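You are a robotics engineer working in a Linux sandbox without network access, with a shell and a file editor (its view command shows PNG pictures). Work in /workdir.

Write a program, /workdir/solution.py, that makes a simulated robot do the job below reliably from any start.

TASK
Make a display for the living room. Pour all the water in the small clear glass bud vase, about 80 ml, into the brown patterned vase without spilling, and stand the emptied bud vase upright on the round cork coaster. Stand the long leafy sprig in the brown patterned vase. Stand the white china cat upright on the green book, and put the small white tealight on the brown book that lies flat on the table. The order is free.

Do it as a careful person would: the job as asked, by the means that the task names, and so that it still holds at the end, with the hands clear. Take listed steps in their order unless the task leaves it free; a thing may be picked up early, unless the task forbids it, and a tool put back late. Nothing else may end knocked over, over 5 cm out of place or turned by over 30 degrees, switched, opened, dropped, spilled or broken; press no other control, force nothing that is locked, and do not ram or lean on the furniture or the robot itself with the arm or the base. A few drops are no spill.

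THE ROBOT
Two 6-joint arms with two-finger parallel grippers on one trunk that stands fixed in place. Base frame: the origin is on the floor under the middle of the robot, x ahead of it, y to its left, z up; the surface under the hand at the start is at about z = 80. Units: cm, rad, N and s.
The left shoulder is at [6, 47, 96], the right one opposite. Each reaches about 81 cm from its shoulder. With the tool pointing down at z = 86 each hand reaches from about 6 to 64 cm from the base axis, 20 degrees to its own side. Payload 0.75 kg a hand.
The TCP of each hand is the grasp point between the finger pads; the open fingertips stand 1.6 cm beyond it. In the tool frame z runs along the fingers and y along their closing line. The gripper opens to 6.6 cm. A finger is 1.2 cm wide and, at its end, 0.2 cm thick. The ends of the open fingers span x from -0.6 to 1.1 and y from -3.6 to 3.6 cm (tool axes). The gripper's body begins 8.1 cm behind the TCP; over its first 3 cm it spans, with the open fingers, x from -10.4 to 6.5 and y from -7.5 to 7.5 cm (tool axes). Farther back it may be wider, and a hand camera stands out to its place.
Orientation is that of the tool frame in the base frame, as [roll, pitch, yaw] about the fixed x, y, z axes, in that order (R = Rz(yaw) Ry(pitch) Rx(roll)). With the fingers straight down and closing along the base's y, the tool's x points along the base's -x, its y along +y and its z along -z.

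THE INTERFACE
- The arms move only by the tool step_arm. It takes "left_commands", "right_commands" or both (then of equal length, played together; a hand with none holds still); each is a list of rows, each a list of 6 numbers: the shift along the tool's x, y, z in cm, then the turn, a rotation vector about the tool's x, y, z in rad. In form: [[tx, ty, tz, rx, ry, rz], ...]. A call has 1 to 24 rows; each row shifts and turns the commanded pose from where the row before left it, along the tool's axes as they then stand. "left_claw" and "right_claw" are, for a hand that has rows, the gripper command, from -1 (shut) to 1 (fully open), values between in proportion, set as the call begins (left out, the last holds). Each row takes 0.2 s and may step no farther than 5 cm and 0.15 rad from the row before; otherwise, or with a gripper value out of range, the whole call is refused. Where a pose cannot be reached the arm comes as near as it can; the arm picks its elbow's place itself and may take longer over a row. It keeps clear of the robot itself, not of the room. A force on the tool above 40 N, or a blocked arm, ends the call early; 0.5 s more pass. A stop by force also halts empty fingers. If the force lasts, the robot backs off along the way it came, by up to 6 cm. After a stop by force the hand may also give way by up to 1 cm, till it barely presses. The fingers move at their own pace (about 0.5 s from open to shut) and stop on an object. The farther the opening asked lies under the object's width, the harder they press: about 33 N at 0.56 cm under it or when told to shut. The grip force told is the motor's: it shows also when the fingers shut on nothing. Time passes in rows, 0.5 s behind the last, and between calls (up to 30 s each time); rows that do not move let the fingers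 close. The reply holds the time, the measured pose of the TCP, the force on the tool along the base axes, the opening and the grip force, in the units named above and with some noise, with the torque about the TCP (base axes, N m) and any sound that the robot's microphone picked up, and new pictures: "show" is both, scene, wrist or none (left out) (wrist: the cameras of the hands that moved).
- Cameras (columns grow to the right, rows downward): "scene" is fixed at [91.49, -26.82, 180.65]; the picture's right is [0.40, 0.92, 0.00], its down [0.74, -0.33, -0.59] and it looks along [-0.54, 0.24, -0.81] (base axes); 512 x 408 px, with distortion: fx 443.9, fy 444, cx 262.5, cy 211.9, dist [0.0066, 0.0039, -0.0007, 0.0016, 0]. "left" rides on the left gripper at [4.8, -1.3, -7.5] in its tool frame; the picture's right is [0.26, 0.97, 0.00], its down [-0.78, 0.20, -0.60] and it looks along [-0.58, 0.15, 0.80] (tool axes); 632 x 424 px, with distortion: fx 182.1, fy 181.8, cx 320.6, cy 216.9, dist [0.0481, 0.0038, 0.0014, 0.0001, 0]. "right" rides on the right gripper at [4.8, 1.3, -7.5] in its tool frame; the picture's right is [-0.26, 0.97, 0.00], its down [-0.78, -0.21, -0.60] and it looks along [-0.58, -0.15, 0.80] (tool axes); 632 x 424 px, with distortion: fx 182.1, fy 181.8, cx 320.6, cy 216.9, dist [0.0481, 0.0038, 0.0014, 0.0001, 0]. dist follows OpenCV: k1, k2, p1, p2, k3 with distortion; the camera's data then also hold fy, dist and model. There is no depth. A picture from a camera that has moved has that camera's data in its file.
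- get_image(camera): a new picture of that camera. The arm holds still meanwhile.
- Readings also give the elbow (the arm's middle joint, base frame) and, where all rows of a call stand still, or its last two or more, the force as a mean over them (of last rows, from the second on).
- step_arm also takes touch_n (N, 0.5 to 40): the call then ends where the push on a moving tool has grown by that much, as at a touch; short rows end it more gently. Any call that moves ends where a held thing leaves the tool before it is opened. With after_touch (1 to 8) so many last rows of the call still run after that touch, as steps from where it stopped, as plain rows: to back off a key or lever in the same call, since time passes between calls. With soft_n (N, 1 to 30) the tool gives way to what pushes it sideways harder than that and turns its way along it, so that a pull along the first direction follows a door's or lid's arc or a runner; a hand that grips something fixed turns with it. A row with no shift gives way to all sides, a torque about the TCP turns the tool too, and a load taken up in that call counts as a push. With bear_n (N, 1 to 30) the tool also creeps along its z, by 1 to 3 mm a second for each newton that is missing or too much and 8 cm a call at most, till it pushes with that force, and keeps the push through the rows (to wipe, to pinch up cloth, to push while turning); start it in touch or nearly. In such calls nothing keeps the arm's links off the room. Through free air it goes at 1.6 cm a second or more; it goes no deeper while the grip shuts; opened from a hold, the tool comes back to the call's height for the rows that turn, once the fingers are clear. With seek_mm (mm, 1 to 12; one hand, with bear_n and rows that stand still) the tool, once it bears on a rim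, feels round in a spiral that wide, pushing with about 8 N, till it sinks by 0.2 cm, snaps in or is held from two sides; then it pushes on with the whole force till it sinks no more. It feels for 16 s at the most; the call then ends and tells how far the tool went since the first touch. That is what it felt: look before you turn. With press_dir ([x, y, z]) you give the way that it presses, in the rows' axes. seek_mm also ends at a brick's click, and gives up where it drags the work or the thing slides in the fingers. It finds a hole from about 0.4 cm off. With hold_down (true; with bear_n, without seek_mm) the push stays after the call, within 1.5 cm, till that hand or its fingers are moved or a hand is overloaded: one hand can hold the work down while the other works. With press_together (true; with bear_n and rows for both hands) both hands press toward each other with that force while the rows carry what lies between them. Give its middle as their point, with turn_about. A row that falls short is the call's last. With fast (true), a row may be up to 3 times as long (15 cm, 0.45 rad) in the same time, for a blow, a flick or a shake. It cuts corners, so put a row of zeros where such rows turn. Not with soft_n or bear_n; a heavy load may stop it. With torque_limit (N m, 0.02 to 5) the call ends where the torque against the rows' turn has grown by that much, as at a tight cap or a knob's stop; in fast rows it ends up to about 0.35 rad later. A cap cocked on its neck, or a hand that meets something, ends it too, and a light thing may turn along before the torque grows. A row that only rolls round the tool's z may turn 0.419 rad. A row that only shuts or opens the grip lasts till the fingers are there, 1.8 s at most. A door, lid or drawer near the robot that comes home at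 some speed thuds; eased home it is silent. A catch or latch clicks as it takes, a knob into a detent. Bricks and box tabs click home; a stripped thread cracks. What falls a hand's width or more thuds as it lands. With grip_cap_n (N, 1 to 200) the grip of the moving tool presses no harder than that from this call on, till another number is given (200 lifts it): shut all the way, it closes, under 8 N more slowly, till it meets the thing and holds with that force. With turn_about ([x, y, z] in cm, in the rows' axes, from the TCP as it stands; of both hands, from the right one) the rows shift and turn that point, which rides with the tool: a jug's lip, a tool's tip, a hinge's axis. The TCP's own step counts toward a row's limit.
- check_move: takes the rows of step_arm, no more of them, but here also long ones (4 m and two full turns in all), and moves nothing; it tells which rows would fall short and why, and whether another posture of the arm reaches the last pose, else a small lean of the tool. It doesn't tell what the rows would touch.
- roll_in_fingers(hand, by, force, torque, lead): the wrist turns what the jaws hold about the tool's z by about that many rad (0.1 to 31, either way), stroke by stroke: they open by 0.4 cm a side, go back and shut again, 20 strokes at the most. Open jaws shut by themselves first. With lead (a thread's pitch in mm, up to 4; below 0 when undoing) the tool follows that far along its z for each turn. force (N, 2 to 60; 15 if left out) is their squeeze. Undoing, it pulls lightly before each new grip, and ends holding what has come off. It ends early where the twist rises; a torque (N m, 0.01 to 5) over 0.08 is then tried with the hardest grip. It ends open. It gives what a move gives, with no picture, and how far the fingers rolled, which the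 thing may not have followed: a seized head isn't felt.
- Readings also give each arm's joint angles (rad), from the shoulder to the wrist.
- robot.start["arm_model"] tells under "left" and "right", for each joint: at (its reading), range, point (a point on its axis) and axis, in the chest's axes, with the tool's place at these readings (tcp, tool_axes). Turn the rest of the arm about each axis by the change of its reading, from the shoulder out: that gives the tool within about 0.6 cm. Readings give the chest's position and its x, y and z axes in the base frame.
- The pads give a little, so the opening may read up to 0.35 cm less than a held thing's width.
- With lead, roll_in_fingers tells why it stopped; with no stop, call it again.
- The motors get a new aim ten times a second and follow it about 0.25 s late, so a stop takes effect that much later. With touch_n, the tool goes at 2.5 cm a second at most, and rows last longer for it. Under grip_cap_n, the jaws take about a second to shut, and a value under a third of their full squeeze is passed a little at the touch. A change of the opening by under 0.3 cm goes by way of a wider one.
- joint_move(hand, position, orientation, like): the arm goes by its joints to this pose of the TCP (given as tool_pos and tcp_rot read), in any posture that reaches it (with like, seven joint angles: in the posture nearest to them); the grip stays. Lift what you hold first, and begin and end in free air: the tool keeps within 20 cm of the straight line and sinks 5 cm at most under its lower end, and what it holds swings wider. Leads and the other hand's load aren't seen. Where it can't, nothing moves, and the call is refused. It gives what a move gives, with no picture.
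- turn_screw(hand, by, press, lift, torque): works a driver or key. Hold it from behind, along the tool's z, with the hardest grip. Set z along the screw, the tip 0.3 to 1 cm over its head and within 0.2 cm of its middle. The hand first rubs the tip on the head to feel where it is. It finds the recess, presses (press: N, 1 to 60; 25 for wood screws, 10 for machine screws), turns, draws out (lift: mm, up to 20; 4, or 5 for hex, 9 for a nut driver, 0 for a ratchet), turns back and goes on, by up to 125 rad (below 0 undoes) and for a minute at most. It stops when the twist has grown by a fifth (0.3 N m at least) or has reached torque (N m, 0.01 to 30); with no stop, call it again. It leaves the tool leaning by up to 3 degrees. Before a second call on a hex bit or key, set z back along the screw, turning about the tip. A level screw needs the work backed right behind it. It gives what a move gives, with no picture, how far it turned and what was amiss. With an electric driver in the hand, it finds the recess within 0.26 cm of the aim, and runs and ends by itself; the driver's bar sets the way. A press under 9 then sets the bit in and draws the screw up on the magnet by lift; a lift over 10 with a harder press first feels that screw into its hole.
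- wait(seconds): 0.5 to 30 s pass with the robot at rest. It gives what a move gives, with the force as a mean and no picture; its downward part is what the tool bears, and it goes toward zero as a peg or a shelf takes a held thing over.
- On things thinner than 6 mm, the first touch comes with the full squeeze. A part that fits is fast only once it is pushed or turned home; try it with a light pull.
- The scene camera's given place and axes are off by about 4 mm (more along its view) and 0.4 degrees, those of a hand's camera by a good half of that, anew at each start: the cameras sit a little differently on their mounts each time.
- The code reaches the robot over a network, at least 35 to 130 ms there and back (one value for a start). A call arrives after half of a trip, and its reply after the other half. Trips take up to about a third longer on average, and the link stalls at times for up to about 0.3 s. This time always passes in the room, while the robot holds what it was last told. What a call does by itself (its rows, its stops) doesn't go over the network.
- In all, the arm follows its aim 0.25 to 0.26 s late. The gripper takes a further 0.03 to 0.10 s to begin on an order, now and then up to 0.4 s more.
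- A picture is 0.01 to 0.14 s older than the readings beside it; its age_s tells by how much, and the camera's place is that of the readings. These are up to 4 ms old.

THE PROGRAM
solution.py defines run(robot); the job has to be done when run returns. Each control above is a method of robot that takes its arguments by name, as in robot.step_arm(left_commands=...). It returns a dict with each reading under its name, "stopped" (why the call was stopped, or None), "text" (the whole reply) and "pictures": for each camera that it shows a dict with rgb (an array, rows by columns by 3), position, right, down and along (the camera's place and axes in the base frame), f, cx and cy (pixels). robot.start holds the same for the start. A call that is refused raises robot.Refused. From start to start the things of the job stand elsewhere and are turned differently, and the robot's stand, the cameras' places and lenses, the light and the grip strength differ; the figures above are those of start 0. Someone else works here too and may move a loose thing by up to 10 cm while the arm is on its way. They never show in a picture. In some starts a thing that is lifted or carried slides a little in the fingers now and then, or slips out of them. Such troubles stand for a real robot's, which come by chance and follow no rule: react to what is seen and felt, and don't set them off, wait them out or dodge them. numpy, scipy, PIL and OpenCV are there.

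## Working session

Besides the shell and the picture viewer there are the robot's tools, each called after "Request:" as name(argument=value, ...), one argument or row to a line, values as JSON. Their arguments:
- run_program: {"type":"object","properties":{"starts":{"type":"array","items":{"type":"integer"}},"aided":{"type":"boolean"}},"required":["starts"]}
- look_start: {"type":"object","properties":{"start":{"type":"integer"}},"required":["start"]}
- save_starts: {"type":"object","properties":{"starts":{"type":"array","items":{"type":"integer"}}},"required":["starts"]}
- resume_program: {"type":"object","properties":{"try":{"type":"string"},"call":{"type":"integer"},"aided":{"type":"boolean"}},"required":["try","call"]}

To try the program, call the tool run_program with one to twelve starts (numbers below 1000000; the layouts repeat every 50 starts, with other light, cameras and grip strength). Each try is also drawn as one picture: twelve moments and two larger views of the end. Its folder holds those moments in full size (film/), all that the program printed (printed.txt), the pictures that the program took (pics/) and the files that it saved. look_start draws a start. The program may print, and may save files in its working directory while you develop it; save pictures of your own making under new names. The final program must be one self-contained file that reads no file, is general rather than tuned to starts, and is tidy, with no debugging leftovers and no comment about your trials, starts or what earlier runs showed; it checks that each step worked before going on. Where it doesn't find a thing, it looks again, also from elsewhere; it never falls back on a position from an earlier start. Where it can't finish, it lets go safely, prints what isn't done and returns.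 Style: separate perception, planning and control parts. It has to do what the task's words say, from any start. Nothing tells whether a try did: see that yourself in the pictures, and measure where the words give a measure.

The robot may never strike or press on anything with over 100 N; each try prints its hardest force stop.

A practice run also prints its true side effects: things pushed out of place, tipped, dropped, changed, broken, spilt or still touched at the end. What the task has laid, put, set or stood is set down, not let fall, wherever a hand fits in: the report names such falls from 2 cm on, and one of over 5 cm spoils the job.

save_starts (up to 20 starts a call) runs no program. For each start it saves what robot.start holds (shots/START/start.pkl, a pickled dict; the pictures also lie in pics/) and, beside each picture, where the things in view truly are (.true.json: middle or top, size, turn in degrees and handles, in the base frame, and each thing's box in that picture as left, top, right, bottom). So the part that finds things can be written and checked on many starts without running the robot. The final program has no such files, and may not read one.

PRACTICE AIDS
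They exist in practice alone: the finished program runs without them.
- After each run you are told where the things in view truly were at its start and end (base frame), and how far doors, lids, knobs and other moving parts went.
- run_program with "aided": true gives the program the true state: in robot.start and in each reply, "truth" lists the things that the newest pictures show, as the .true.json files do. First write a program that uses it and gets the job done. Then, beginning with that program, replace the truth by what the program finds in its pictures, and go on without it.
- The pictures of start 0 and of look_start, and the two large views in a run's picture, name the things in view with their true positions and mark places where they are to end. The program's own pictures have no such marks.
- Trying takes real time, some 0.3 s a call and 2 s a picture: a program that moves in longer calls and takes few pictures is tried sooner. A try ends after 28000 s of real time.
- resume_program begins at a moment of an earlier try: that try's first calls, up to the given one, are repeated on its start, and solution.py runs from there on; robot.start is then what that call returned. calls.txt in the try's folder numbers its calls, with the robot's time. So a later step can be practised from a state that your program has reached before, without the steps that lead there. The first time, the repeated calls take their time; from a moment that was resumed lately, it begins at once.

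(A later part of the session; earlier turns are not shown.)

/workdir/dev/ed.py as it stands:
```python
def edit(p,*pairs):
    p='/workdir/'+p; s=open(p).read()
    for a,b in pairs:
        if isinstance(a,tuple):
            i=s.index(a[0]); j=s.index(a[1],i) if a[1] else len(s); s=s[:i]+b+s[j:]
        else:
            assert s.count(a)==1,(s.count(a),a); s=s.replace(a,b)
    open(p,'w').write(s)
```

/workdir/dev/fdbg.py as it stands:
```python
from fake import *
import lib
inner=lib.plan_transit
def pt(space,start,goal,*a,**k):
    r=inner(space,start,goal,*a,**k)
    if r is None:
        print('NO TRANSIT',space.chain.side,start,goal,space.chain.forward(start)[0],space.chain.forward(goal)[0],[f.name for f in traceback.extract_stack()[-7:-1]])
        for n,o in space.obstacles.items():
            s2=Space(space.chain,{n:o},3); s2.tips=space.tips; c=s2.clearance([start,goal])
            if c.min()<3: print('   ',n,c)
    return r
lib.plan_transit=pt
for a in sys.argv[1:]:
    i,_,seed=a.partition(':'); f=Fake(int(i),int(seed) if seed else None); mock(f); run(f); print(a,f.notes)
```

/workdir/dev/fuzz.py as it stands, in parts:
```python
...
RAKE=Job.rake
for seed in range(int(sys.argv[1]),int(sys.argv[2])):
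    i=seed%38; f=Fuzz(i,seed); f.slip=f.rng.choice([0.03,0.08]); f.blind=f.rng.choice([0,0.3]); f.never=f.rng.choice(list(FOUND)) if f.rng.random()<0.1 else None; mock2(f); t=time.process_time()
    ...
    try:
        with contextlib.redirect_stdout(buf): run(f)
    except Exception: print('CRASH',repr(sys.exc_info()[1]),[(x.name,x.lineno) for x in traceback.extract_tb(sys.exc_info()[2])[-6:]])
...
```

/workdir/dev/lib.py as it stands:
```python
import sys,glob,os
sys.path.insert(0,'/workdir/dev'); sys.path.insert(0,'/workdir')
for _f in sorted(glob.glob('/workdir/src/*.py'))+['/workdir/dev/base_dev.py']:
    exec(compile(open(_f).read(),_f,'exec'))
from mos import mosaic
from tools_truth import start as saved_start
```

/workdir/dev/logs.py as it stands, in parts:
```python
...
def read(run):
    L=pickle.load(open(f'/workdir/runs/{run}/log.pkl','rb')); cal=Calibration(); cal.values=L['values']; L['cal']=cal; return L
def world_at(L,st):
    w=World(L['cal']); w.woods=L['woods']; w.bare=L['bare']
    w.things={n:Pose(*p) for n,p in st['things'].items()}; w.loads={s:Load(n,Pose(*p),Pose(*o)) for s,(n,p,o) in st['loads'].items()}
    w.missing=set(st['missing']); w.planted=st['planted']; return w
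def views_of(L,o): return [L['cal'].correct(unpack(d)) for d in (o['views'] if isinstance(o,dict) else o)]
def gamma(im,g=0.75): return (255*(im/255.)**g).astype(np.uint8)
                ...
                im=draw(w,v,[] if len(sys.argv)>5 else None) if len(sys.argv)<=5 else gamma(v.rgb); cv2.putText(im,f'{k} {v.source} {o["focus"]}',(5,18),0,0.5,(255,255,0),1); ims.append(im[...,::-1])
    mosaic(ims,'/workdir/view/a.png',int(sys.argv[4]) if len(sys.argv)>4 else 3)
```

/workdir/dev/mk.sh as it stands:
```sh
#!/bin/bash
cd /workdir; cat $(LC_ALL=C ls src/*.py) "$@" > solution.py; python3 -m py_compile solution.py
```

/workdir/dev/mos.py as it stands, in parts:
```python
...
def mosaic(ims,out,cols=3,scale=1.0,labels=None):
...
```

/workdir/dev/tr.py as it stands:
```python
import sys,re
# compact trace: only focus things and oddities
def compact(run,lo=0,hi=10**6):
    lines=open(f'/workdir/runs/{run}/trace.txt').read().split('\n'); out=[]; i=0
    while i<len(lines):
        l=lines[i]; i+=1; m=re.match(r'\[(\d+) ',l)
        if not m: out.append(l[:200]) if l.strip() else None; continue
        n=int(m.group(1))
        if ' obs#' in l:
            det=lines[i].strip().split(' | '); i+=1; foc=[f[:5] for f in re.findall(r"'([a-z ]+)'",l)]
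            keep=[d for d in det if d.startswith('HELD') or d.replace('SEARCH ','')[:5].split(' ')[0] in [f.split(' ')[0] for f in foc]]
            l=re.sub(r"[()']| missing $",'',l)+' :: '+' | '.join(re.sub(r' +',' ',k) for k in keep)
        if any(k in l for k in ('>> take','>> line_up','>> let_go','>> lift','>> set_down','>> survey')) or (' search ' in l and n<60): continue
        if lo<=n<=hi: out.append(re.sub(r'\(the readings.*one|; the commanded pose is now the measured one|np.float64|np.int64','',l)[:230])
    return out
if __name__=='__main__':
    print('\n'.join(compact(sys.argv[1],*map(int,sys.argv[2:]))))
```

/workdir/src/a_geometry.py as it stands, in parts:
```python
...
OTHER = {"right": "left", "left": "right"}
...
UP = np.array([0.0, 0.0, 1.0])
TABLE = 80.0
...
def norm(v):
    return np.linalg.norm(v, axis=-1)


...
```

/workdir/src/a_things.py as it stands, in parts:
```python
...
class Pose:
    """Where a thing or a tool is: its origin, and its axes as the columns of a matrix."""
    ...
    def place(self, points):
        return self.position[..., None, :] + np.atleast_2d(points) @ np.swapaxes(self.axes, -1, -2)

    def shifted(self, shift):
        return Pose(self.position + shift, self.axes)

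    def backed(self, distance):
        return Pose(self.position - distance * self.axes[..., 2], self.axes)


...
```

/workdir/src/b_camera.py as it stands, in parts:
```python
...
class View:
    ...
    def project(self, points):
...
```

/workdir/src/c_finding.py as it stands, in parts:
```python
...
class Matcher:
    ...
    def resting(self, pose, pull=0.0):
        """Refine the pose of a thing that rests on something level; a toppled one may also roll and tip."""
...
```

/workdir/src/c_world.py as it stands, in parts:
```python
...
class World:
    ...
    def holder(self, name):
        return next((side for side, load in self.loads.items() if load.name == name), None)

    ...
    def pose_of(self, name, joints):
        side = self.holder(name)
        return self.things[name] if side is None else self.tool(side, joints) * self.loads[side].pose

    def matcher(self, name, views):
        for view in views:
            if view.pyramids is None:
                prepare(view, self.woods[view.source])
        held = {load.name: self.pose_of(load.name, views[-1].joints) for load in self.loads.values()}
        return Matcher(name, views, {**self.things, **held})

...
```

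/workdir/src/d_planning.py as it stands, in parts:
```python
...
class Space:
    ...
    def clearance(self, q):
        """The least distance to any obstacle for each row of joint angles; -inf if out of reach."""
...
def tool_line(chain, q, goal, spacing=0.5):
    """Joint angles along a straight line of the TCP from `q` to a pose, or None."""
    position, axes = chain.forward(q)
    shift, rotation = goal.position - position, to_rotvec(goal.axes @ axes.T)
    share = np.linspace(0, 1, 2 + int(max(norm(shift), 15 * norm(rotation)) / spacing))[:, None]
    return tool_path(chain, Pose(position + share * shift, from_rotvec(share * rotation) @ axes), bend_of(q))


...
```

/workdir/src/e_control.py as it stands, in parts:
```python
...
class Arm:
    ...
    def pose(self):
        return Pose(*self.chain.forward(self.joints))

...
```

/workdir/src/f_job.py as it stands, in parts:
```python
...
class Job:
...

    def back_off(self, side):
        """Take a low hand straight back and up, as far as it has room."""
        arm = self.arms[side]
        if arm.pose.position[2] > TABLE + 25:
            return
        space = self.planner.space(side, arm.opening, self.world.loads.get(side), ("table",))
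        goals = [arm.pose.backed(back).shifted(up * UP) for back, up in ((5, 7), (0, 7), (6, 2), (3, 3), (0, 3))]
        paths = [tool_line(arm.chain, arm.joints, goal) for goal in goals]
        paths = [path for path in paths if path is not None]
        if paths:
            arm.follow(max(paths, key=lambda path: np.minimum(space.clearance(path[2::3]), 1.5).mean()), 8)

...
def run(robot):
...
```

```bash
cd /workdir/dev; export OMP_NUM_THREADS=1 OPENBLAS_NUM_THREADS=1; cat > fzd.py <<'E'
import sys
src=open('fuzz.py').read()
dbg=open('fdbg.py').read(); dbg=dbg[:dbg.index('for a in sys.argv')]
exec(src[:src.index('for seed in range')]); exec(dbg)
src=src[src.index('for seed in range'):].replace("with contextlib.redirect_stdout(buf): run(f)","run(f)")
exec(src)
E
(timeout 280 python3 fzd.py 41 42 > /tmp/a41.txt 2>&1 &); timeout 280 python3 fzd.py 31 32 > /tmp/a31.txt 2>&1; sleep 3; cut -c1-260 /tmp/a41.txt | head -16; echo; cut -c1-260 /tmp/a31.txt | head -16
```

```text
Trouble: the right arm was stopped: the held thing left the tool.
Trouble: the right arm was stopped: the held thing left the tool.
NO TRANSIT right [0.68 0.38 1.44 1.35 0.73 1.56] [ 0.36 -0.8   1.84  0.23  1.54 -0.35] [ 43.77   0.71 107.61] [ 22. -36. 120.] ['attempt', 'recover', 'review', 'park', 'go', 'transit']
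    leaves [-2.9  36.51]
Trouble: there is no clear way for the right arm.
NO TRANSIT right [0.68 0.38 1.44 1.35 0.73 1.56] [ 0.36 -0.8   1.84  0.23  1.54 -0.35] [ 43.77   0.71 107.61] [ 22. -36. 120.] ['attempt', 'recover', 'review', 'park', 'go', 'transit']
    leaves [-2.9  36.51]
Trouble: there is no clear way for the right arm.
NO TRANSIT right [0.68 0.38 1.44 1.35 0.73 1.56] [ 0.36 -0.8   1.84  0.23  1.54 -0.35] [ 43.77   0.71 107.61] [ 22. -36. 120.] ['attempt', 'recover', 'review', 'park', 'go', 'transit']
    leaves [-2.9  36.51]
Trouble: there is no clear way for the right arm.
NO TRANSIT right [0.68 0.38 1.44 1.35 0.73 1.56] [ 0.36 -0.8   1.84  0.23  1.54 -0.35] [ 43.77   0.71 107.61] [ 22. -36. 120.] ['work', 'unload', 'attempt', 'park', 'go', 'transit']
    leaves [-2.9  36.51]
Trouble: there is no clear way for the right arm.
NO TRANSIT right [0.68 0.38 1.44 1.35 0.73 1.56] [ 0.36 -0.8   1.84  0.23  1.54 -0.35] [ 43.77   0.71 107.61] [ 22. -36. 120.] ['work', 'attempt', 'review', 'park', 'go', 'transit']
    leaves [-2.9  36.51]

Trouble: the right arm was stopped: the held thing left the tool.
Trouble: the left arm was stopped: force above 40 N.
Trouble: the right arm was stopped: the held thing left the tool.
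NO TRANSIT right [0.75 0.23 1.56 1.04 0.75 1.81] [ 0.36 -0.8   1.84  0.23  1.54 -0.35] [ 37.96  -1.16 107.13] [ 22. -36. 120.] ['attempt', 'recover', 'review', 'park', 'go', 'transit']
    leaves [-3.11 30.31]
Trouble: there is no clear way for the right arm.
NO TRANSIT right [0.75 0.23 1.56 1.04 0.75 1.81] [ 0.36 -0.8   1.84  0.23  1.54 -0.35] [ 37.96  -1.16 107.13] [ 22. -36. 120.] ['attempt', 'recover', 'review', 'park', 'go', 'transit']
    leaves [-3.11 30.31]
Trouble: there is no clear way for the right arm.
NO TRANSIT right [0.75 0.23 1.56 1.04 0.75 1.81] [ 0.36 -0.8   1.84  0.23  1.54 -0.35] [ 37.96  -1.16 107.13] [ 22. -36. 120.] ['attempt', 'recover', 'review', 'park', 'go', 'transit']
    leaves [-3.11 30.31]
Trouble: there is no clear way for the right arm.
NO TRANSIT right [0.75 0.23 1.56 1.04 0.75 1.81] [ 0.36 -0.8   1.84  0.23  1.54 -0.35] [ 37.96  -1.16 107.13] [ 22. -36. 120.] ['work', 'unload', 'attempt', 'park', 'go', 'transit']
    leaves [-3.11 30.31]
Trouble: there is no clear way for the right arm.
NO TRANSIT right [0.75 0.23 1.56 1.04 0.75 1.81] [ 0.36 -0.8   1.84  0.23  1.54 -0.35] [ 37.96  -1.16 107.13] [ 22. -36. 120.] ['work', 'attempt', 'review', 'park', 'go', 'transit']
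```

```bash
cd /workdir/dev; export OMP_NUM_THREADS=1 OPENBLAS_NUM_THREADS=1; python3 - <<'E'
from ed import edit
edit('src/f_job.py',
(('    def back_off','        paths = [tool_line(arm.chain, arm.joints, goal)'),'''    def back_off(self, side):
        """Take a hand that is low or close to something straight back and up, as far as it has room."""
        arm = self.arms[side]
        space = self.planner.space(side, arm.opening, self.world.loads.get(side), ("table",))
        if arm.pose.position[2] > TABLE + 25 and space.clearance(arm.joints)[0] > 1.0:
            return
        goals = [arm.pose.backed(back).shifted(up * UP)
                 for back, up in ((5, 7), (0, 7), (8, 0.5), (6, 2), (3, 3), (0, 3))]
'''))
E
./mk.sh; (timeout 400 bash -c 'for s in 41 6 12 14 16 18 20; do python3 fuzz.py $s $((s+1)); done' > /tmp/fz_a.txt 2>&1 &) ; timeout 400 bash -c 'for s in 31 13 15 17 19 21 22; do python3 fuzz.py $s $((s+1)); done' > /tmp/fz_b.txt 2>&1; sleep 10; cut -c1-330 /tmp/fz_a.txt /tmp/fz_b.txt
```

```text
41 calls 213 cpu 26 off [0.0, 0.0, 0.0, 16.5] held []  ['moved vase [-4', 'slip sprig', 'slip sprig', 'slip sprig', 'slip sprig'] ['done: stand the spri'] ['no grasp on the sprig is within reach.']
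6 calls 306 cpu 50 off [0.0, 0.0, 1.5, 38.8] held []  ['slip cat*', 'force', 'slip bud vase', 'force', 'moved sprig [ ', 'slip sprig', 'slip sprig', 'vase*', 'force', 'force'] ['done: stand the spri', 'done: pour without s'] ['the left hand cannot go on with the sprig as it hol']
12 calls 131 cpu 32 off [0.0, 0.0, 0.0, 0.0] held []  ['moved vase [-3', 'force'] [] 
14 calls 208 cpu 30 off [24.5, 0.0, 20.0, 18.1] held []  ['slip cat', 'slip cat*', 'moved tealight', 'force', 'slip bud vase', 'slip sprig', 'vase*', 'slip sprig', 'force'] ['done: stand the cat ', 'done: empty the bud ', 'done: stand the spri'] ['no grasp on the bud vase is within reach.', 'no grasp on the cat is within reach.'
16 calls 219 cpu 27 off [17.1, 0.0, 0.0, 0.0] held [] cat ['slip tealight', 'slip tealight', 'force', 'force', 'moved sprig [-', 'slip sprig'] ['done: stand the cat ', 'seen at the end: the'] ['no grasp on the sprig is within reach.', 'the cat is nowhere to be seen.']
18 calls 156 cpu 30 off [0.0, 0.0, 36.8, 0.0] held []  ['moved coaster ', 'slip bud vase*', 'force'] ['done: empty the bud ', 'done: pour without s'] ['no grasp on the bud vase is within reach.']
20 calls 130 cpu 21 off [0.0, 0.0, 24.7, 0.0] held []  ['slip bud vase'] ['done: empty the bud '] ['no grasp on the bud vase is within reach.']
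31 calls 235 cpu 40 off [0.0, 0.0, 0.0, 0.0] held []  ['slip tealight', 'vase*', 'force', 'moved sprig [-', 'slip sprig'] ['done: pour without s'] ['the left hand cannot go on with the sprig as it hol']
13 calls 175 cpu 25 off [0.0, 1.4, 0.0, 0.0] held []  ['moved coaster ', 'slip tealight', 'vase*', 'force', 'slip vase', 'force', 'force'] ['done: pour without s'] []
15 calls 295 cpu 64 off [1.3, 0.0, 0.0, 0.0] held []  ['slip cat', 'slip bud vase*', 'moved coaster ', 'slip bud vase*', 'slip bud vase', 'vase*', 'slip sprig'] ['done: pour without s'] ['the left hand cannot go on with the sprig as it hol', 'the right hand cannot go on with the bud vase as it']
17 calls 194 cpu 31 off [0.0, 0.0, 0.0, 0.0] held []  ['moved vase [-6', 'slip cat*', 'slip tealight', 'vase', 'force', 'force', 'slip bud vase*'] [] 
19 calls 160 cpu 44 off [0.0, 0.0, 0.0, 0.0] held []  ['moved vase [-1', 'slip bud vase*'] ['done: pour without s'] []
21 calls 139 cpu 21 off [2.8, 2.0, 0.0, 0.0] held []  ['slip cat', 'slip tealight', 'moved bud vase', 'slip sprig'] [] 
22 calls 264 cpu 41 off [23.7, 0.0, 0.0, 0.0] held [] green book ['moved vase [-8', 'slip tealight', 'slip bud vase*', 'force', 'slip bud vase*', 'slip sprig', 'slip sprig'] ['done: stand the cat ', 'done: pour without s', 'seen at the end: the', 'seen at the end: the'] ['the green book is nowhere to be seen.']
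```

```bash
cd /workdir/dev; export OMP_NUM_THREADS=1 OPENBLAS_NUM_THREADS=1; cat > t12.py <<'E'
from logs import *
D=[];S=[]
for run in sorted(glob.glob('/workdir/runs/029_*')+glob.glob('/workdir/runs/028_*')):
    run=os.path.basename(run); L=read(run); d=[];s=[]
    for k,o in enumerate(L['obs']):
        if o['focus'][:1] in (('search',),('leaves',)) or 'vase' not in o['after']['things']: continue
        w=world_at(L,o['before']); vs=views_of(L,o); a=Pose(*o['after']['things']['vase'])
        if norm(a.position-w.things['vase'].position)>2: continue
        r=w.matcher('vase',vs).resting(w.things['vase'],0.08); s.append((r.score,r.shown))
        if 'vase' in o['focus']: d.append(norm(r.pose.position-a.position))
    s=np.array(s); print(run,'max change %.2f'%max(d),'score min %.2f mean %.2f shown min %.2f'%(s[:,0].min(),s[:,0].mean(),s[:,1].min()),flush=True)
E
timeout 500 python3 t12.py; ./mk.sh dev/harness.py
```

```text
028_start39 max change 0.04 score min 0.59 mean 0.65 shown min 1.32
028_start45 max change 0.00 score min 0.58 mean 0.66 shown min 0.82
029_start139 max change 0.00 score min 0.49 mean 0.61 shown min 0.54
029_start51 max change 0.00 score min 0.49 mean 0.61 shown min 1.03
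029_start52 max change 0.04 score min 0.41 mean 0.62 shown min 0.74
029_start60 max change 0.00 score min 0.53 mean 0.65 shown min 0.73
029_start68 max change 0.00 score min 0.42 mean 0.64 shown min 0.85
029_start89 max change 0.09 score min 0.57 mean 0.66 shown min 1.43
```

Request:
run_program(
  starts=[203,207,211,214,219,223,227,234,236,239,242,245],
)

```text
start 203: the program ran to its end; ended at 433 s after 225 calls; force stops 0; side effects: none; picture: runs/035_start203/film.png
truly, at the start (base frame, cm): bud vase middle [50.2, -24.4, 87.5], turned 139.0 degrees; brown patterned vase middle [48.4, -3.2, 89.5], turned 38.0 degrees; coaster middle [32.5, -22.0, 80.3], turned -60.0 degrees; bay sprig middle [60.1, -11.0, 80.5], turned 0.0 degrees; white china cat middle [32.0, 9.9, 85.1], turned -2.0 degrees; book middle [33.5, 25.2, 81.2], turned -180.0 degrees; tealight middle [37.1, 1.1, 80.8], turned -101.0 degrees; book middle [33.5, -46.8, 81.2], turned -180.0 degrees
truly, at the end (base frame, cm): bud vase middle [32.7, -22.2, 88.1], turned 146.0 degrees; brown patterned vase middle [48.4, -3.2, 89.5], turned 38.0 degrees; coaster middle [32.5, -22.0, 80.3], turned -60.0 degrees; bay sprig middle [48.2, -5.1, 98.4], turned 144.0 degrees; white china cat middle [33.6, 25.4, 87.5], turned -41.0 degrees; book middle [33.5, 25.2, 81.2], turned -180.0 degrees; tealight middle [33.7, -46.9, 83.2], turned 49.0 degrees; book middle [33.5, -46.8, 81.2], turned -180.0 degrees
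truly, parts that move: water mister trigger turns from 0 (shut) to 20 (open) degrees: -0 at the start, -0 to -0 on the way, -0 at the end; third table drawer slides from 0 (shut) to 340 (open) mm: 0 at the start, 0 to 0 on the way, 0 at the end; radio tuning knob turns from 0 (shut) to 270 (open) degrees: 0 at the start, 0 to 0 on the way, 0 at the end; radio volume knob turns from 0 (shut) to 270 (open) degrees: 0 at the start, 0 to 0 on the way, 0 at the end; second table drawer slides from 0 (shut) to 340 (open) mm: 0 at the start, 0 to 0 on the way, 0 at the end

start 207: the program ran to its end; ended at 471 s after 251 calls; force stops 0; side effects: none; picture: runs/035_start207/film.png
truly, at the start (base frame, cm): bud vase middle [49.7, -19.9, 87.5], turned -136.0 degrees; brown patterned vase middle [48.0, -6.2, 89.5], turned -87.0 degrees; coaster middle [33.6, -16.8, 80.3], turned -141.0 degrees; bay sprig middle [60.1, -6.0, 80.5], turned 0.0 degrees; white china cat middle [36.0, 8.3, 85.1], turned -171.0 degrees; book middle [33.5, 30.2, 81.2], turned -180.0 degrees; tealight middle [38.7, 1.2, 80.8], turned -100.0 degrees; book middle [33.5, -41.8, 81.2], turned -180.0 degrees
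truly, at the end (base frame, cm): bud vase middle [33.3, -16.8, 88.1], turned -125.0 degrees; brown patterned vase middle [48.1, -6.2, 89.5], turned -90.0 degrees; coaster middle [33.6, -16.8, 80.3], turned -141.0 degrees; bay sprig middle [47.1, -7.6, 98.2], turned 84.0 degrees; white china cat middle [33.4, 30.1, 87.5], turned 151.0 degrees; book middle [33.5, 30.2, 81.2], turned -180.0 degrees; tealight middle [33.7, -41.6, 83.2], turned 81.0 degrees; book middle [33.5, -41.3, 81.2], turned -180.0 degrees
truly, parts that move: water mister trigger turns from 0 (shut) to 20 (open) degrees: -0 at the start, -0 to -0 on the way, -0 at the end; third table drawer slides from 0 (shut) to 340 (open) mm: 0 at the start, 0 to 0 on the way, 0 at the end; radio tuning knob turns from 0 (shut) to 270 (open) degrees: 0 at the start, 0 to 0 on the way, 0 at the end; radio volume knob turns from 0 (shut) to 270 (open) degrees: 0 at the start, 0 to 0 on the way, 0 at the end; second table drawer slides from 0 (shut) to 340 (open) mm: 0 at the start, 0 to 0 on the way, 0 at the end

start 211: the program ran to its end; ended at 427 s after 230 calls; force stops 0; side effects: none; picture: runs/035_start211/film.png
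truly, at the start (base frame, cm): bud vase middle [50.5, -16.2, 87.5], turned -89.0 degrees; brown patterned vase middle [48.6, -0.9, 89.5], turned 96.0 degrees; coaster middle [33.7, -17.2, 80.3], turned -82.0 degrees; bay sprig middle [60.1, -6.0, 80.5], turned 0.0 degrees; white china cat middle [50.4, 12.5, 85.1], turned 175.0 degrees; book middle [33.5, 30.2, 81.2], turned -180.0 degrees; tealight middle [39.0, -4.0, 80.8], turned 116.0 degrees; book middle [33.5, -41.8, 81.2], turned -180.0 degrees
truly, at the end (base frame, cm): bud vase middle [33.7, -17.5, 88.1], turned -79.0 degrees; brown patterned vase middle [48.6, -0.9, 89.5], turned 96.0 degrees; coaster middle [33.7, -17.2, 80.3], turned -82.0 degrees; bay sprig middle [47.8, -2.7, 98.5], turned 131.0 degrees; white china cat middle [33.4, 29.8, 87.5], turned 150.0 degrees; book middle [33.5, 30.2, 81.2], turned -177.0 degrees; tealight middle [33.5, -41.8, 83.2], turned -85.0 degrees; book middle [33.5, -41.7, 81.2], turned -180.0 degrees
truly, parts that move: water mister trigger turns from 0 (shut) to 20 (open) degrees: -0 at the start, -0 to -0 on the way, -0 at the end; third table drawer slides from 0 (shut) to 340 (open) mm: 0 at the start, 0 to 0 on the way, 0 at the end; radio tuning knob turns from 0 (shut) to 270 (open) degrees: 0 at the start, 0 to 0 on the way, 0 at the end; radio volume knob turns from 0 (shut) to 270 (open) degrees: 0 at the start, 0 to 0 on the way, 0 at the end; second table drawer slides from 0 (shut) to 340 (open) mm: 0 at the start, 0 to 0 on the way, 0 at the end

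start 214: the program ran to its end; ended at 444 s after 225 calls; force stops 0; side effects: none; picture: runs/035_start214/film.png
truly, at the start (base frame, cm): bud vase middle [51.7, -29.3, 87.5], turned 176.0 degrees; brown patterned vase middle [46.5, -4.2, 89.5], turned 94.0 degrees; coaster middle [39.1, -21.2, 80.3], turned 35.0 degrees; bay sprig middle [60.1, -6.0, 80.5], turned 0.0 degrees; white china cat middle [43.1, 7.1, 85.1], turned -169.0 degrees; book middle [33.5, 30.2, 81.2], turned -180.0 degrees; tealight middle [30.5, -5.0, 80.8], turned 162.0 degrees; book middle [33.5, -41.8, 81.2], turned -180.0 degrees
truly, at the end (base frame, cm): bud vase middle [39.1, -21.2, 88.1], turned -163.0 degrees; brown patterned vase middle [46.5, -4.2, 89.5], turned 94.0 degrees; coaster middle [39.1, -21.2, 80.3], turned 36.0 degrees; bay sprig middle [44.5, -4.4, 98.5], turned 75.0 degrees; white china cat middle [33.3, 30.5, 87.5], turned 59.0 degrees; book middle [33.5, 30.2, 81.2], turned 176.0 degrees; tealight middle [33.7, -41.8, 83.2], turned 113.0 degrees; book middle [33.5, -41.7, 81.2], turned -180.0 degrees
truly, parts that move: water mister trigger turns from 0 (shut) to 20 (open) degrees: -0 at the start, -0 to -0 on the way, -0 at the end; third table drawer slides from 0 (shut) to 340 (open) mm: 0 at the start, 0 to 0 on the way, 0 at the end; radio tuning knob turns from 0 (shut) to 270 (open) degrees: 0 at the start, 0 to 0 on the way, 0 at the end; radio volume knob turns from 0 (shut) to 270 (open) degrees: 0 at the start, 0 to 0 on the way, 0 at the end; second table drawer slides from 0 (shut) to 340 (open) mm: 0 at the start, 0 to 0 on the way, 0 at the end

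start 219: the program ran to its end; ended at 482 s after 264 calls; force stops 0; side effects: none; picture: runs/035_start219/film.png
truly, at the start (base frame, cm): bud vase middle [48.0, -24.3, 87.5], turned -72.0 degrees; brown patterned vase middle [48.0, -8.8, 89.5], turned 166.0 degrees; coaster middle [32.4, -7.8, 80.3], turned 18.0 degrees; bay sprig middle [60.1, -6.0, 80.5], turned 0.0 degrees; white china cat middle [43.7, 10.6, 85.1], turned 121.0 degrees; book middle [33.5, 30.2, 81.2], turned -180.0 degrees; tealight middle [34.2, 12.0, 80.8], turned -59.0 degrees; book middle [33.5, -41.8, 81.2], turned -180.0 degrees
truly, at the end (base frame, cm): bud vase middle [32.3, -7.5, 88.1], turned -41.0 degrees; brown patterned vase middle [48.0, -8.8, 89.5], turned 166.0 degrees; coaster middle [32.4, -7.8, 80.3], turned 18.0 degrees; bay sprig middle [49.7, -9.1, 98.2], turned 152.0 degrees; white china cat middle [33.3, 29.9, 87.5], turned 151.0 degrees; book middle [33.5, 30.2, 81.2], turned -178.0 degrees; tealight middle [33.3, -42.0, 83.2], turned 121.0 degrees; book middle [33.5, -41.8, 81.2], turned -180.0 degrees
truly, parts that move: water mister trigger turns from 0 (shut) to 20 (open) degrees: -0 at the start, -0 to -0 on the way, -0 at the end; third table drawer slides from 0 (shut) to 340 (open) mm: 0 at the start, 0 to 0 on the way, 0 at the end; radio tuning knob turns from 0 (shut) to 270 (open) degrees: 0 at the start, 0 to 0 on the way, 0 at the end; radio volume knob turns from 0 (shut) to 270 (open) degrees: 0 at the start, 0 to 0 on the way, 0 at the end; second table drawer slides from 0 (shut) to 340 (open) mm: 0 at the start, 0 to 0 on the way, 0 at the end; right table drawer slides from 0 (shut) to 340 (open) mm: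 0 at the start, 0 to 0 on the way, 0 at the end

start 223: the program ran to its end; ended at 451 s after 237 calls; force stops 0; side effects: none; picture: runs/035_start223/film.png
truly, at the start (base frame, cm): bud vase middle [54.8, -23.9, 87.5], turned -128.0 degrees; brown patterned vase middle [54.0, 3.3, 89.5], turned -164.0 degrees; coaster middle [37.3, -16.3, 80.3], turned -59.0 degrees; bay sprig middle [65.1, -6.0, 80.5], turned 0.0 degrees; white china cat middle [39.0, 8.4, 85.1], turned 2.0 degrees; book middle [38.5, 30.2, 81.2], turned -180.0 degrees; tealight middle [37.8, -0.3, 80.8], turned 33.0 degrees; book middle [38.5, -41.8, 81.2], turned -180.0 degrees
truly, at the end (base frame, cm): bud vase middle [37.8, -16.6, 88.1], turned -55.0 degrees; brown patterned vase middle [54.0, 3.3, 89.5], turned -164.0 degrees; coaster middle [37.3, -16.3, 80.3], turned -59.0 degrees; bay sprig middle [52.3, 2.4, 98.5], turned 90.0 degrees; white china cat middle [38.6, 30.4, 87.5], turned -21.0 degrees; book middle [38.5, 30.2, 81.2], turned 180.0 degrees; tealight middle [38.7, -42.2, 83.2], turned -21.0 degrees; book middle [38.6, -42.1, 81.2], turned -180.0 degrees
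truly, parts that move: water mister trigger turns from 0 (shut) to 20 (open) degrees: -0 at the start, -0 to -0 on the way, -0 at the end; third table drawer slides from 0 (shut) to 340 (open) mm: 0 at the start, 0 to 0 on the way, 0 at the end; radio tuning knob turns from 0 (shut) to 270 (open) degrees: 0 at the start, 0 to 0 on the way, 0 at the end; radio volume knob turns from 0 (shut) to 270 (open) degrees: 0 at the start, 0 to 0 on the way, 0 at the end; second table drawer slides from 0 (shut) to 340 (open) mm: 0 at the start, 0 to 0 on the way, 0 at the end

start 227: the program ran to its end; ended at 422 s after 226 calls; force stops 0; side effects: none; picture: runs/035_start227/film.png
truly, at the start (base frame, cm): bud vase middle [46.5, -29.3, 87.5], turned 131.0 degrees; brown patterned vase middle [44.7, -12.1, 89.5], turned 52.0 degrees; coaster middle [32.7, -28.2, 80.3], turned -1.0 degrees; bay sprig middle [60.1, -11.0, 80.5], turned 0.0 degrees; white china cat middle [42.0, 4.5, 85.1], turned 134.0 degrees; book middle [33.5, 25.2, 81.2], turned -180.0 degrees; tealight middle [31.8, 0.4, 80.8], turned -94.0 degrees; book middle [33.5, -46.8, 81.2], turned -180.0 degrees
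truly, at the end (base frame, cm): bud vase middle [32.6, -28.5, 88.1], turned 172.0 degrees; brown patterned vase middle [44.7, -12.1, 89.5], turned 52.0 degrees; coaster middle [32.7, -28.2, 80.3], turned -1.0 degrees; bay sprig middle [43.3, -13.6, 98.4], turned 151.0 degrees; white china cat middle [33.3, 24.8, 87.5], turned 139.0 degrees; book middle [33.5, 25.2, 81.2], turned -177.0 degrees; tealight middle [33.7, -46.9, 83.2], turned -153.0 degrees; book middle [33.5, -46.8, 81.2], turned -180.0 degrees
truly, parts that move: water mister trigger turns from 0 (shut) to 20 (open) degrees: -0 at the start, -0 to -0 on the way, -0 at the end; third table drawer slides from 0 (shut) to 340 (open) mm: 0 at the start, 0 to 0 on the way, 0 at the end; radio tuning knob turns from 0 (shut) to 270 (open) degrees: 0 at the start, 0 to 0 on the way, 0 at the end; radio volume knob turns from 0 (shut) to 270 (open) degrees: 0 at the start, 0 to 0 on the way, 0 at the end; second table drawer slides from 0 (shut) to 340 (open) mm: 0 at the start, 0 to 0 on the way, 0 at the end

start 234: the program ran to its end; ended at 480 s after 248 calls; force stops 0; side effects: none; picture: runs/035_start234/film.png
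truly, at the start (base frame, cm): bud vase middle [56.1, -24.0, 87.5], turned -96.0 degrees; brown patterned vase middle [50.1, -3.2, 89.5], turned -10.0 degrees; coaster middle [41.2, -17.0, 80.3], turned -66.0 degrees; bay sprig middle [65.1, -6.0, 80.5], turned 0.0 degrees; white china cat middle [45.2, 16.6, 85.1], turned 103.0 degrees; book middle [38.5, 30.3, 81.2], turned -180.0 degrees; tealight middle [35.0, -3.4, 80.8], turned 105.0 degrees; book middle [38.5, -41.7, 81.2], turned -180.0 degrees
truly, at the end (base frame, cm): bud vase middle [41.2, -17.1, 88.1], turned -76.0 degrees; brown patterned vase middle [50.1, -3.2, 89.5], turned -10.0 degrees; coaster middle [41.2, -17.0, 80.3], turned -66.0 degrees; bay sprig middle [49.1, -4.9, 98.5], turned 134.0 degrees; white china cat middle [38.5, 29.8, 87.5], turned 160.0 degrees; book middle [38.5, 30.2, 81.2], turned -177.0 degrees; tealight middle [38.5, -41.7, 83.2], turned -50.0 degrees; book middle [38.5, -41.7, 81.2], turned -180.0 degrees
truly, parts that move: water mister trigger turns from 0 (shut) to 20 (open) degrees: -0 at the start, -0 to -0 on the way, -0 at the end; third table drawer slides from 0 (shut) to 340 (open) mm: 0 at the start, 0 to 0 on the way, 0 at the end; radio tuning knob turns from 0 (shut) to 270 (open) degrees: 0 at the start, 0 to 0 on the way, 0 at the end; radio volume knob turns from 0 (shut) to 270 (open) degrees: 0 at the start, 0 to 0 on the way, 0 at the end; second table drawer slides from 0 (shut) to 340 (open) mm: 0 at the start, 0 to 0 on the way, 0 at the end

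start 236: the program ran to its end; ended at 522 s after 269 calls; force stops 0; side effects: none; picture: runs/035_start236/film.png
truly, at the start (base frame, cm): bud vase middle [54.4, -29.7, 87.5], turned -125.0 degrees; brown patterned vase middle [53.3, -12.2, 89.5], turned 9.0 degrees; coaster middle [37.9, -29.9, 80.3], turned 138.0 degrees; bay sprig middle [65.1, -11.0, 80.5], turned 0.0 degrees; white china cat middle [51.1, 8.3, 85.1], turned -11.0 degrees; book middle [38.5, 25.2, 81.2], turned -180.0 degrees; tealight middle [37.9, 3.8, 80.8], turned 69.0 degrees; book middle [38.5, -46.8, 81.2], turned -180.0 degrees
truly, at the end (base frame, cm): bud vase middle [38.1, -30.0, 88.1], turned -124.0 degrees; brown patterned vase middle [53.3, -12.2, 89.5], turned 9.0 degrees; coaster middle [37.9, -29.9, 80.3], turned 138.0 degrees; bay sprig middle [52.1, -13.5, 98.2], turned 71.0 degrees; white china cat middle [38.3, 25.1, 87.5], turned 110.0 degrees; book middle [38.5, 25.2, 81.2], turned 180.0 degrees; tealight middle [38.4, -47.3, 83.2], turned 8.0 degrees; book middle [38.5, -47.3, 81.2], turned -180.0 degrees
truly, parts that move: water mister trigger turns from 0 (shut) to 20 (open) degrees: -0 at the start, -0 to -0 on the way, -0 at the end; third table drawer slides from 0 (shut) to 340 (open) mm: 0 at the start, 0 to 0 on the way, 0 at the end; radio tuning knob turns from 0 (shut) to 270 (open) degrees: 0 at the start, 0 to 0 on the way, 0 at the end; radio volume knob turns from 0 (shut) to 270 (open) degrees: 0 at the start, 0 to 0 on the way, 0 at the end; second table drawer slides from 0 (shut) to 340 (open) mm: 0 at the start, 0 to 0 on the way, 0 at the end; right table drawer slides from 0 (shut) to 340 (open) mm: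 0 at the start, 0 to 0 on the way, 0 at the end

start 239: the program ran to its end; ended at 530 s after 279 calls; force stops 4, the hardest at 40 N; side effects: none; picture: runs/035_start239/film.png
truly, at the start (base frame, cm): bud vase middle [53.2, -17.9, 87.5], turned -52.0 degrees; brown patterned vase middle [53.4, -4.0, 89.5], turned -160.0 degrees; coaster middle [40.1, -19.7, 80.3], turned 90.0 degrees; bay sprig middle [65.1, -6.0, 80.5], turned 0.0 degrees; white china cat middle [55.2, 7.1, 85.1], turned 1.0 degrees; book middle [38.5, 30.2, 81.2], turned -180.0 degrees; tealight middle [36.6, 1.1, 80.8], turned -65.0 degrees; book middle [38.5, -41.8, 81.2], turned -180.0 degrees
truly, at the end (base frame, cm): bud vase middle [40.2, -19.8, 88.1], turned -40.0 degrees; brown patterned vase middle [53.4, -4.0, 89.5], turned -160.0 degrees; coaster middle [40.1, -19.7, 80.3], turned 90.0 degrees; bay sprig middle [52.9, -5.7, 98.2], turned 92.0 degrees; white china cat middle [38.8, 30.0, 87.5], turned -120.0 degrees; book middle [38.5, 30.2, 81.2], turned -176.0 degrees; tealight middle [38.8, -42.0, 83.2], turned -115.0 degrees; book middle [38.6, -42.1, 81.2], turned 180.0 degrees
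truly, parts that move: water mister trigger turns from 0 (shut) to 20 (open) degrees: -0 at the start, -0 to -0 on the way, -0 at the end; third table drawer slides from 0 (shut) to 340 (open) mm: 0 at the start, 0 to 0 on the way, 0 at the end; radio tuning knob turns from 0 (shut) to 270 (open) degrees: 0 at the start, 0 to 0 on the way, 0 at the end; radio volume knob turns from 0 (shut) to 270 (open) degrees: 0 at the start, 0 to 0 on the way, 0 at the end; second table drawer slides from 0 (shut) to 340 (open) mm: 0 at the start, 0 to 0 on the way, 0 at the end
Trouble: the left arm was stopped: stopped (left hand): the force on the tool passed its limit at 40 N (the readings are from after the stop); the commanded pose is now the measured one.

start 242: the program ran to its end; ended at 430 s after 228 calls; force stops 0; side effects: none; picture: runs/035_start242/film.png
truly, at the start (base frame, cm): bud vase middle [45.5, -20.0, 87.5], turned 171.0 degrees; brown patterned vase middle [43.9, 2.1, 89.5], turned -174.0 degrees; coaster middle [31.6, -20.9, 80.3], turned 164.0 degrees; bay sprig middle [60.1, -6.0, 80.5], turned 0.0 degrees; white china cat middle [36.2, 14.1, 85.1], turned 141.0 degrees; book middle [33.5, 30.2, 81.2], turned -180.0 degrees; tealight middle [39.5, -8.0, 80.8], turned 5.0 degrees; book middle [33.5, -41.8, 81.2], turned -180.0 degrees
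truly, at the end (base frame, cm): bud vase middle [31.6, -21.2, 88.1], turned -159.0 degrees; brown patterned vase middle [43.9, 2.1, 89.5], turned -173.0 degrees; coaster middle [31.6, -20.8, 80.3], turned 165.0 degrees; bay sprig middle [42.0, 1.6, 98.4], turned 89.0 degrees; white china cat middle [33.7, 29.9, 87.5], turned 149.0 degrees; book middle [33.5, 30.2, 81.2], turned -178.0 degrees; tealight middle [33.6, -41.4, 83.2], turned 125.0 degrees; book middle [33.4, -41.2, 81.2], turned -180.0 degrees
truly, parts that move: water mister trigger turns from 0 (shut) to 20 (open) degrees: -0 at the start, -0 to -0 on the way, -0 at the end; third table drawer slides from 0 (shut) to 340 (open) mm: 0 at the start, 0 to 0 on the way, 0 at the end; radio tuning knob turns from 0 (shut) to 270 (open) degrees: 0 at the start, 0 to 0 on the way, 0 at the end; radio volume knob turns from 0 (shut) to 270 (open) degrees: 0 at the start, 0 to 0 on the way, 0 at the end; second table drawer slides from 0 (shut) to 340 (open) mm: 0 at the start, 0 to 0 on the way, 0 at the end

start 245: the program ran to its end; ended at 430 s after 227 calls; force stops 0; side effects: none; picture: runs/035_start245/film.png
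truly, at the start (base frame, cm): bud vase middle [48.6, -30.5, 87.5], turned 84.0 degrees; brown patterned vase middle [45.9, -10.0, 89.5], turned -56.0 degrees; coaster middle [33.6, -24.0, 80.3], turned 174.0 degrees; bay sprig middle [60.1, -11.0, 80.5], turned 0.0 degrees; white china cat middle [31.8, 1.7, 85.1], turned -22.0 degrees; book middle [33.5, 25.2, 81.2], turned -180.0 degrees; tealight middle [34.0, -8.8, 80.8], turned 110.0 degrees; book middle [33.5, -46.8, 81.2], turned -180.0 degrees
truly, at the end (base frame, cm): bud vase middle [33.5, -23.9, 88.1], turned 108.0 degrees; brown patterned vase middle [45.9, -10.0, 89.5], turned -56.0 degrees; coaster middle [33.6, -24.0, 80.3], turned 174.0 degrees; bay sprig middle [46.0, -10.1, 98.6], turned 150.0 degrees; white china cat middle [33.5, 25.1, 87.5], turned -41.0 degrees; book middle [33.5, 25.2, 81.2], turned -177.0 degrees; tealight middle [33.7, -46.6, 83.2], turned -99.0 degrees; book middle [33.5, -46.8, 81.2], turned -179.0 degrees
truly, parts that move: water mister trigger turns from 0 (shut) to 20 (open) degrees: -0 at the start, -0 to -0 on the way, -0 at the end; third table drawer slides from 0 (shut) to 340 (open) mm: 0 at the start, 0 to 0 on the way, 0 at the end; radio tuning knob turns from 0 (shut) to 270 (open) degrees: 0 at the start, 0 to 0 on the way, 0 at the end; radio volume knob turns from 0 (shut) to 270 (open) degrees: 0 at the start, 0 to 0 on the way, 0 at the end; second table drawer slides from 0 (shut) to 340 (open) mm: 0 at the start, 0 to 0 on the way, 0 at the end
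```

```bash
cd /workdir; grep -H "water line\|leaves 0\|leaves 1\|HEARD" runs/035_*/trace.txt | cut -c6-120; cd dev; python3 fs.py 035 | tail -12; cd ..; python3 dev/tr.py 035_start239 | cut -c1-190 | sed -n '30,70p'
```

```text
035_start203/trace.txt:[155 326s] water line 0.32
035_start203/trace.txt:[225 433s] leaves 0.24
035_start207/trace.txt:[158 333s] water line 0.27
035_start207/trace.txt:[251 471s] leaves 0.61
035_start211/trace.txt:[161 330s] water line 0.31
035_start211/trace.txt:[230 427s] leaves 0.44
035_start214/trace.txt:[157 335s] water line 0.26
035_start214/trace.txt:[225 444s] leaves 0.54
035_start219/trace.txt:[158 332s] water line 0.32
035_start219/trace.txt:[264 482s] leaves 0.44
035_start223/trace.txt:[147 309s] water line 0.29
035_start223/trace.txt:[237 451s] leaves 0.62
035_start227/trace.txt:[154 319s] water line 0.25
035_start227/trace.txt:[226 422s] leaves 0.41
035_start234/trace.txt:[159 340s] water line 0.29
035_start234/trace.txt:[248 480s] leaves 0.42
035_start236/trace.txt:[159 344s] water line 0.27
035_start236/trace.txt:[269 522s] leaves 0.70
035_start239/trace.txt:[155 332s] water line 0.35
035_start239/trace.txt:[200 404s] HEARD heard: thud stops so far: 4, the hardest at 40 N
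035_start239/trace.txt:[279 530s] leaves 0.65
035_start242/trace.txt:[158 326s] water line 0.24
035_start242/trace.txt:[228 430s] leaves 0.46
035_start245/trace.txt:[156 322s] water line 0.35
035_start245/trace.txt:[227 430s] leaves 0.42
12 runs
survey/survey 11 runs 8 stops [] q2 range 0.5 0.76
pick cat/pick 3 runs 2 stops [] q2 range 0.67 0.87
pick sprig/pick 6 runs 2 stops [('035239', 0.52), ('035239', 0.55), ('035239', 0.55)] q2 range 0.52 0.82
[164 343s] obs#16 bud vase, coaster shift 0.44 :: HELD bud v 0.43/1.2/0.4 d=[ 0.14 -0.1 -0.01] r=[-0.9 -2.13 -0. ] | coast 0.39/0.3/0.1 | SEARCH coaster 0.39/0.3 at [ 39.76 -19.33 80. ]
[171 352s] obs#17 bud vase, shift 0.04 :: bud v 0.41/2.1/0.0
[175 365s] >> plant
[175 365s] >> pick sprig offer stem_end_grasps
[182 381s] obs#18 sprig, shift 0.29 :: sprig 0.45/1.0/0.3
[183 384s] STOPPED stopped in row 5 (left hand): the force on the tool passed its limit at 40 N 
[190 388s] obs#19 sprig, shift 0.15 :: sprig 0.49/0.9/0.1
[192 391s] STOPPED stopped in row 1 (left hand): the force on the tool passed its limit at 40 N 
[194 392s] STOPPED stopped in row 1 (left hand): the force on the tool passed its limit at 40 N 
[195 393s] STOPPED stopped (left hand): the force on the tool passed its limit at 40 N 
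[195 393s] TROUBLE the left arm was stopped: stopped (left hand): the force on the tool passed its limit at 40 N  @ command < send < grip < reach_for < pick < take < plant
[195 393s] >> recover
[197 397s] >> review
[200 404s] HEARD heard: thud stops so far: 4, the hardest at 40 N
[205 412s] obs#20  shift 0.00 :: 
[205 412s] >> plant
[205 412s] >> pick sprig offer stem_end_grasps
[212 426s] obs#21 sprig, shift 3.91 :: sprig 0.05/0.9/0.3 | SEARCH sprig 0.48/0.9 at [62.05 15.51 80.35]
[217 436s] obs#22 sprig, shift 0.20 :: sprig 0.50/1.0/0.2
[221 438s] obs#23 sprig, shift 0.06 :: sprig 0.52/0.9/0.1
[223 442s] reach_for True opening 0.47 q [-0.44  1.    0.86 -0.46  0.86 -1.76]
[230 458s] obs#24 sprig, shift 0.65 :: HELD sprig 0.44/1.1/0.6 d=[ 0.24 -0.12 0.11] r=[-1.16 -0.04 -0. ]
[230 458s] >> pick sprig insertion offered_stem_grasps ['right']
[230 458s] no watch left
[235 464s] obs#25 sprig, shift 0.20 :: HELD sprig 0.48/1.1/0.2 d=[-0.1 0.02 -0.09] r=[-0.21 0.29 -0. ]
[239 466s] obs#26 sprig, shift 0.00 :: HELD sprig 0.48/1.0/0.0 d=[0. 0. 0.] r=[0. 0. 0.]
[241 470s] reach_for True opening 0.46 q [ 0.81  0.45  1.13 -0.16  1.22 -0.72]
[251 491s] obs#27 sprig, vase shift 0.34 :: HELD sprig 0.41/1.3/0.3 d=[ 0.13 0.29 -0.13] r=[ 0.67 -0. 0. ] | vase 0.68/1.5/0.0
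[251 491s] >> insert right ((0.22818944839959088), (0.0))
[257 496s] obs#28 sprig, shift 0.15 :: HELD sprig 0.38/1.0/0.1 d=[0.05 0. 0.13] r=[ 0. -0.16 -0. ]
[257 496s] stem in vase True [-0.07  0.01  2.91]
[261 499s] obs#29 sprig, shift 0.11 :: HELD sprig 0.35/0.8/0.1 d=[ 0.04 -0.09 -0.04] r=[-0.16 0. 0. ]
[261 499s] stem in vase True [0.18 0.1  8.49]
[269 521s] >> review
[272 521s] obs#30  shift 0.00 :: 
[279 530s] leaves 0.65
[279 530s] >> unload
[279 530s] cpu 82
```

```bash
cd /workdir/dev; export OMP_NUM_THREADS=1 OPENBLAS_NUM_THREADS=1; cat > t13.py <<'E'
from logs import *
ims=[]
for run in sorted(glob.glob(f'/workdir/runs/{sys.argv[1]}_*')):
    run=os.path.basename(run); L=read(run)
    held=[o for o in L['obs'] if any(v[0]=='bud vase' for v in o['after']['loads'].values()) and 'vase' in o['focus']]
    for tag,o in (('before',held[0]),('after',held[-1])):
        w=world_at(L,o['after']); vs=views_of(L,o); v=[v for v in vs if v.source==w.holder('bud vase')][0]
        v2=[v for v in vs if v.source==OTHER[w.holder('bud vase')]][0]
        u=v.project(w.pose_of('bud vase',v.joints).place(3.5*UP))[0]
        im=cv2.getRectSubPix(gamma(v.rgb),(130,130),tuple(map(float,u))); im=cv2.resize(im,None,fx=1.8,fy=1.8,interpolation=cv2.INTER_CUBIC)
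        cv2.putText(im,run[9:]+' '+tag,(4,16),0,0.55,(255,255,0),1); ims.append(im[...,::-1])
mosaic(ims,'/workdir/view/a.png',6)
E
python3 t13.py 035
```

```text
(no output)
```

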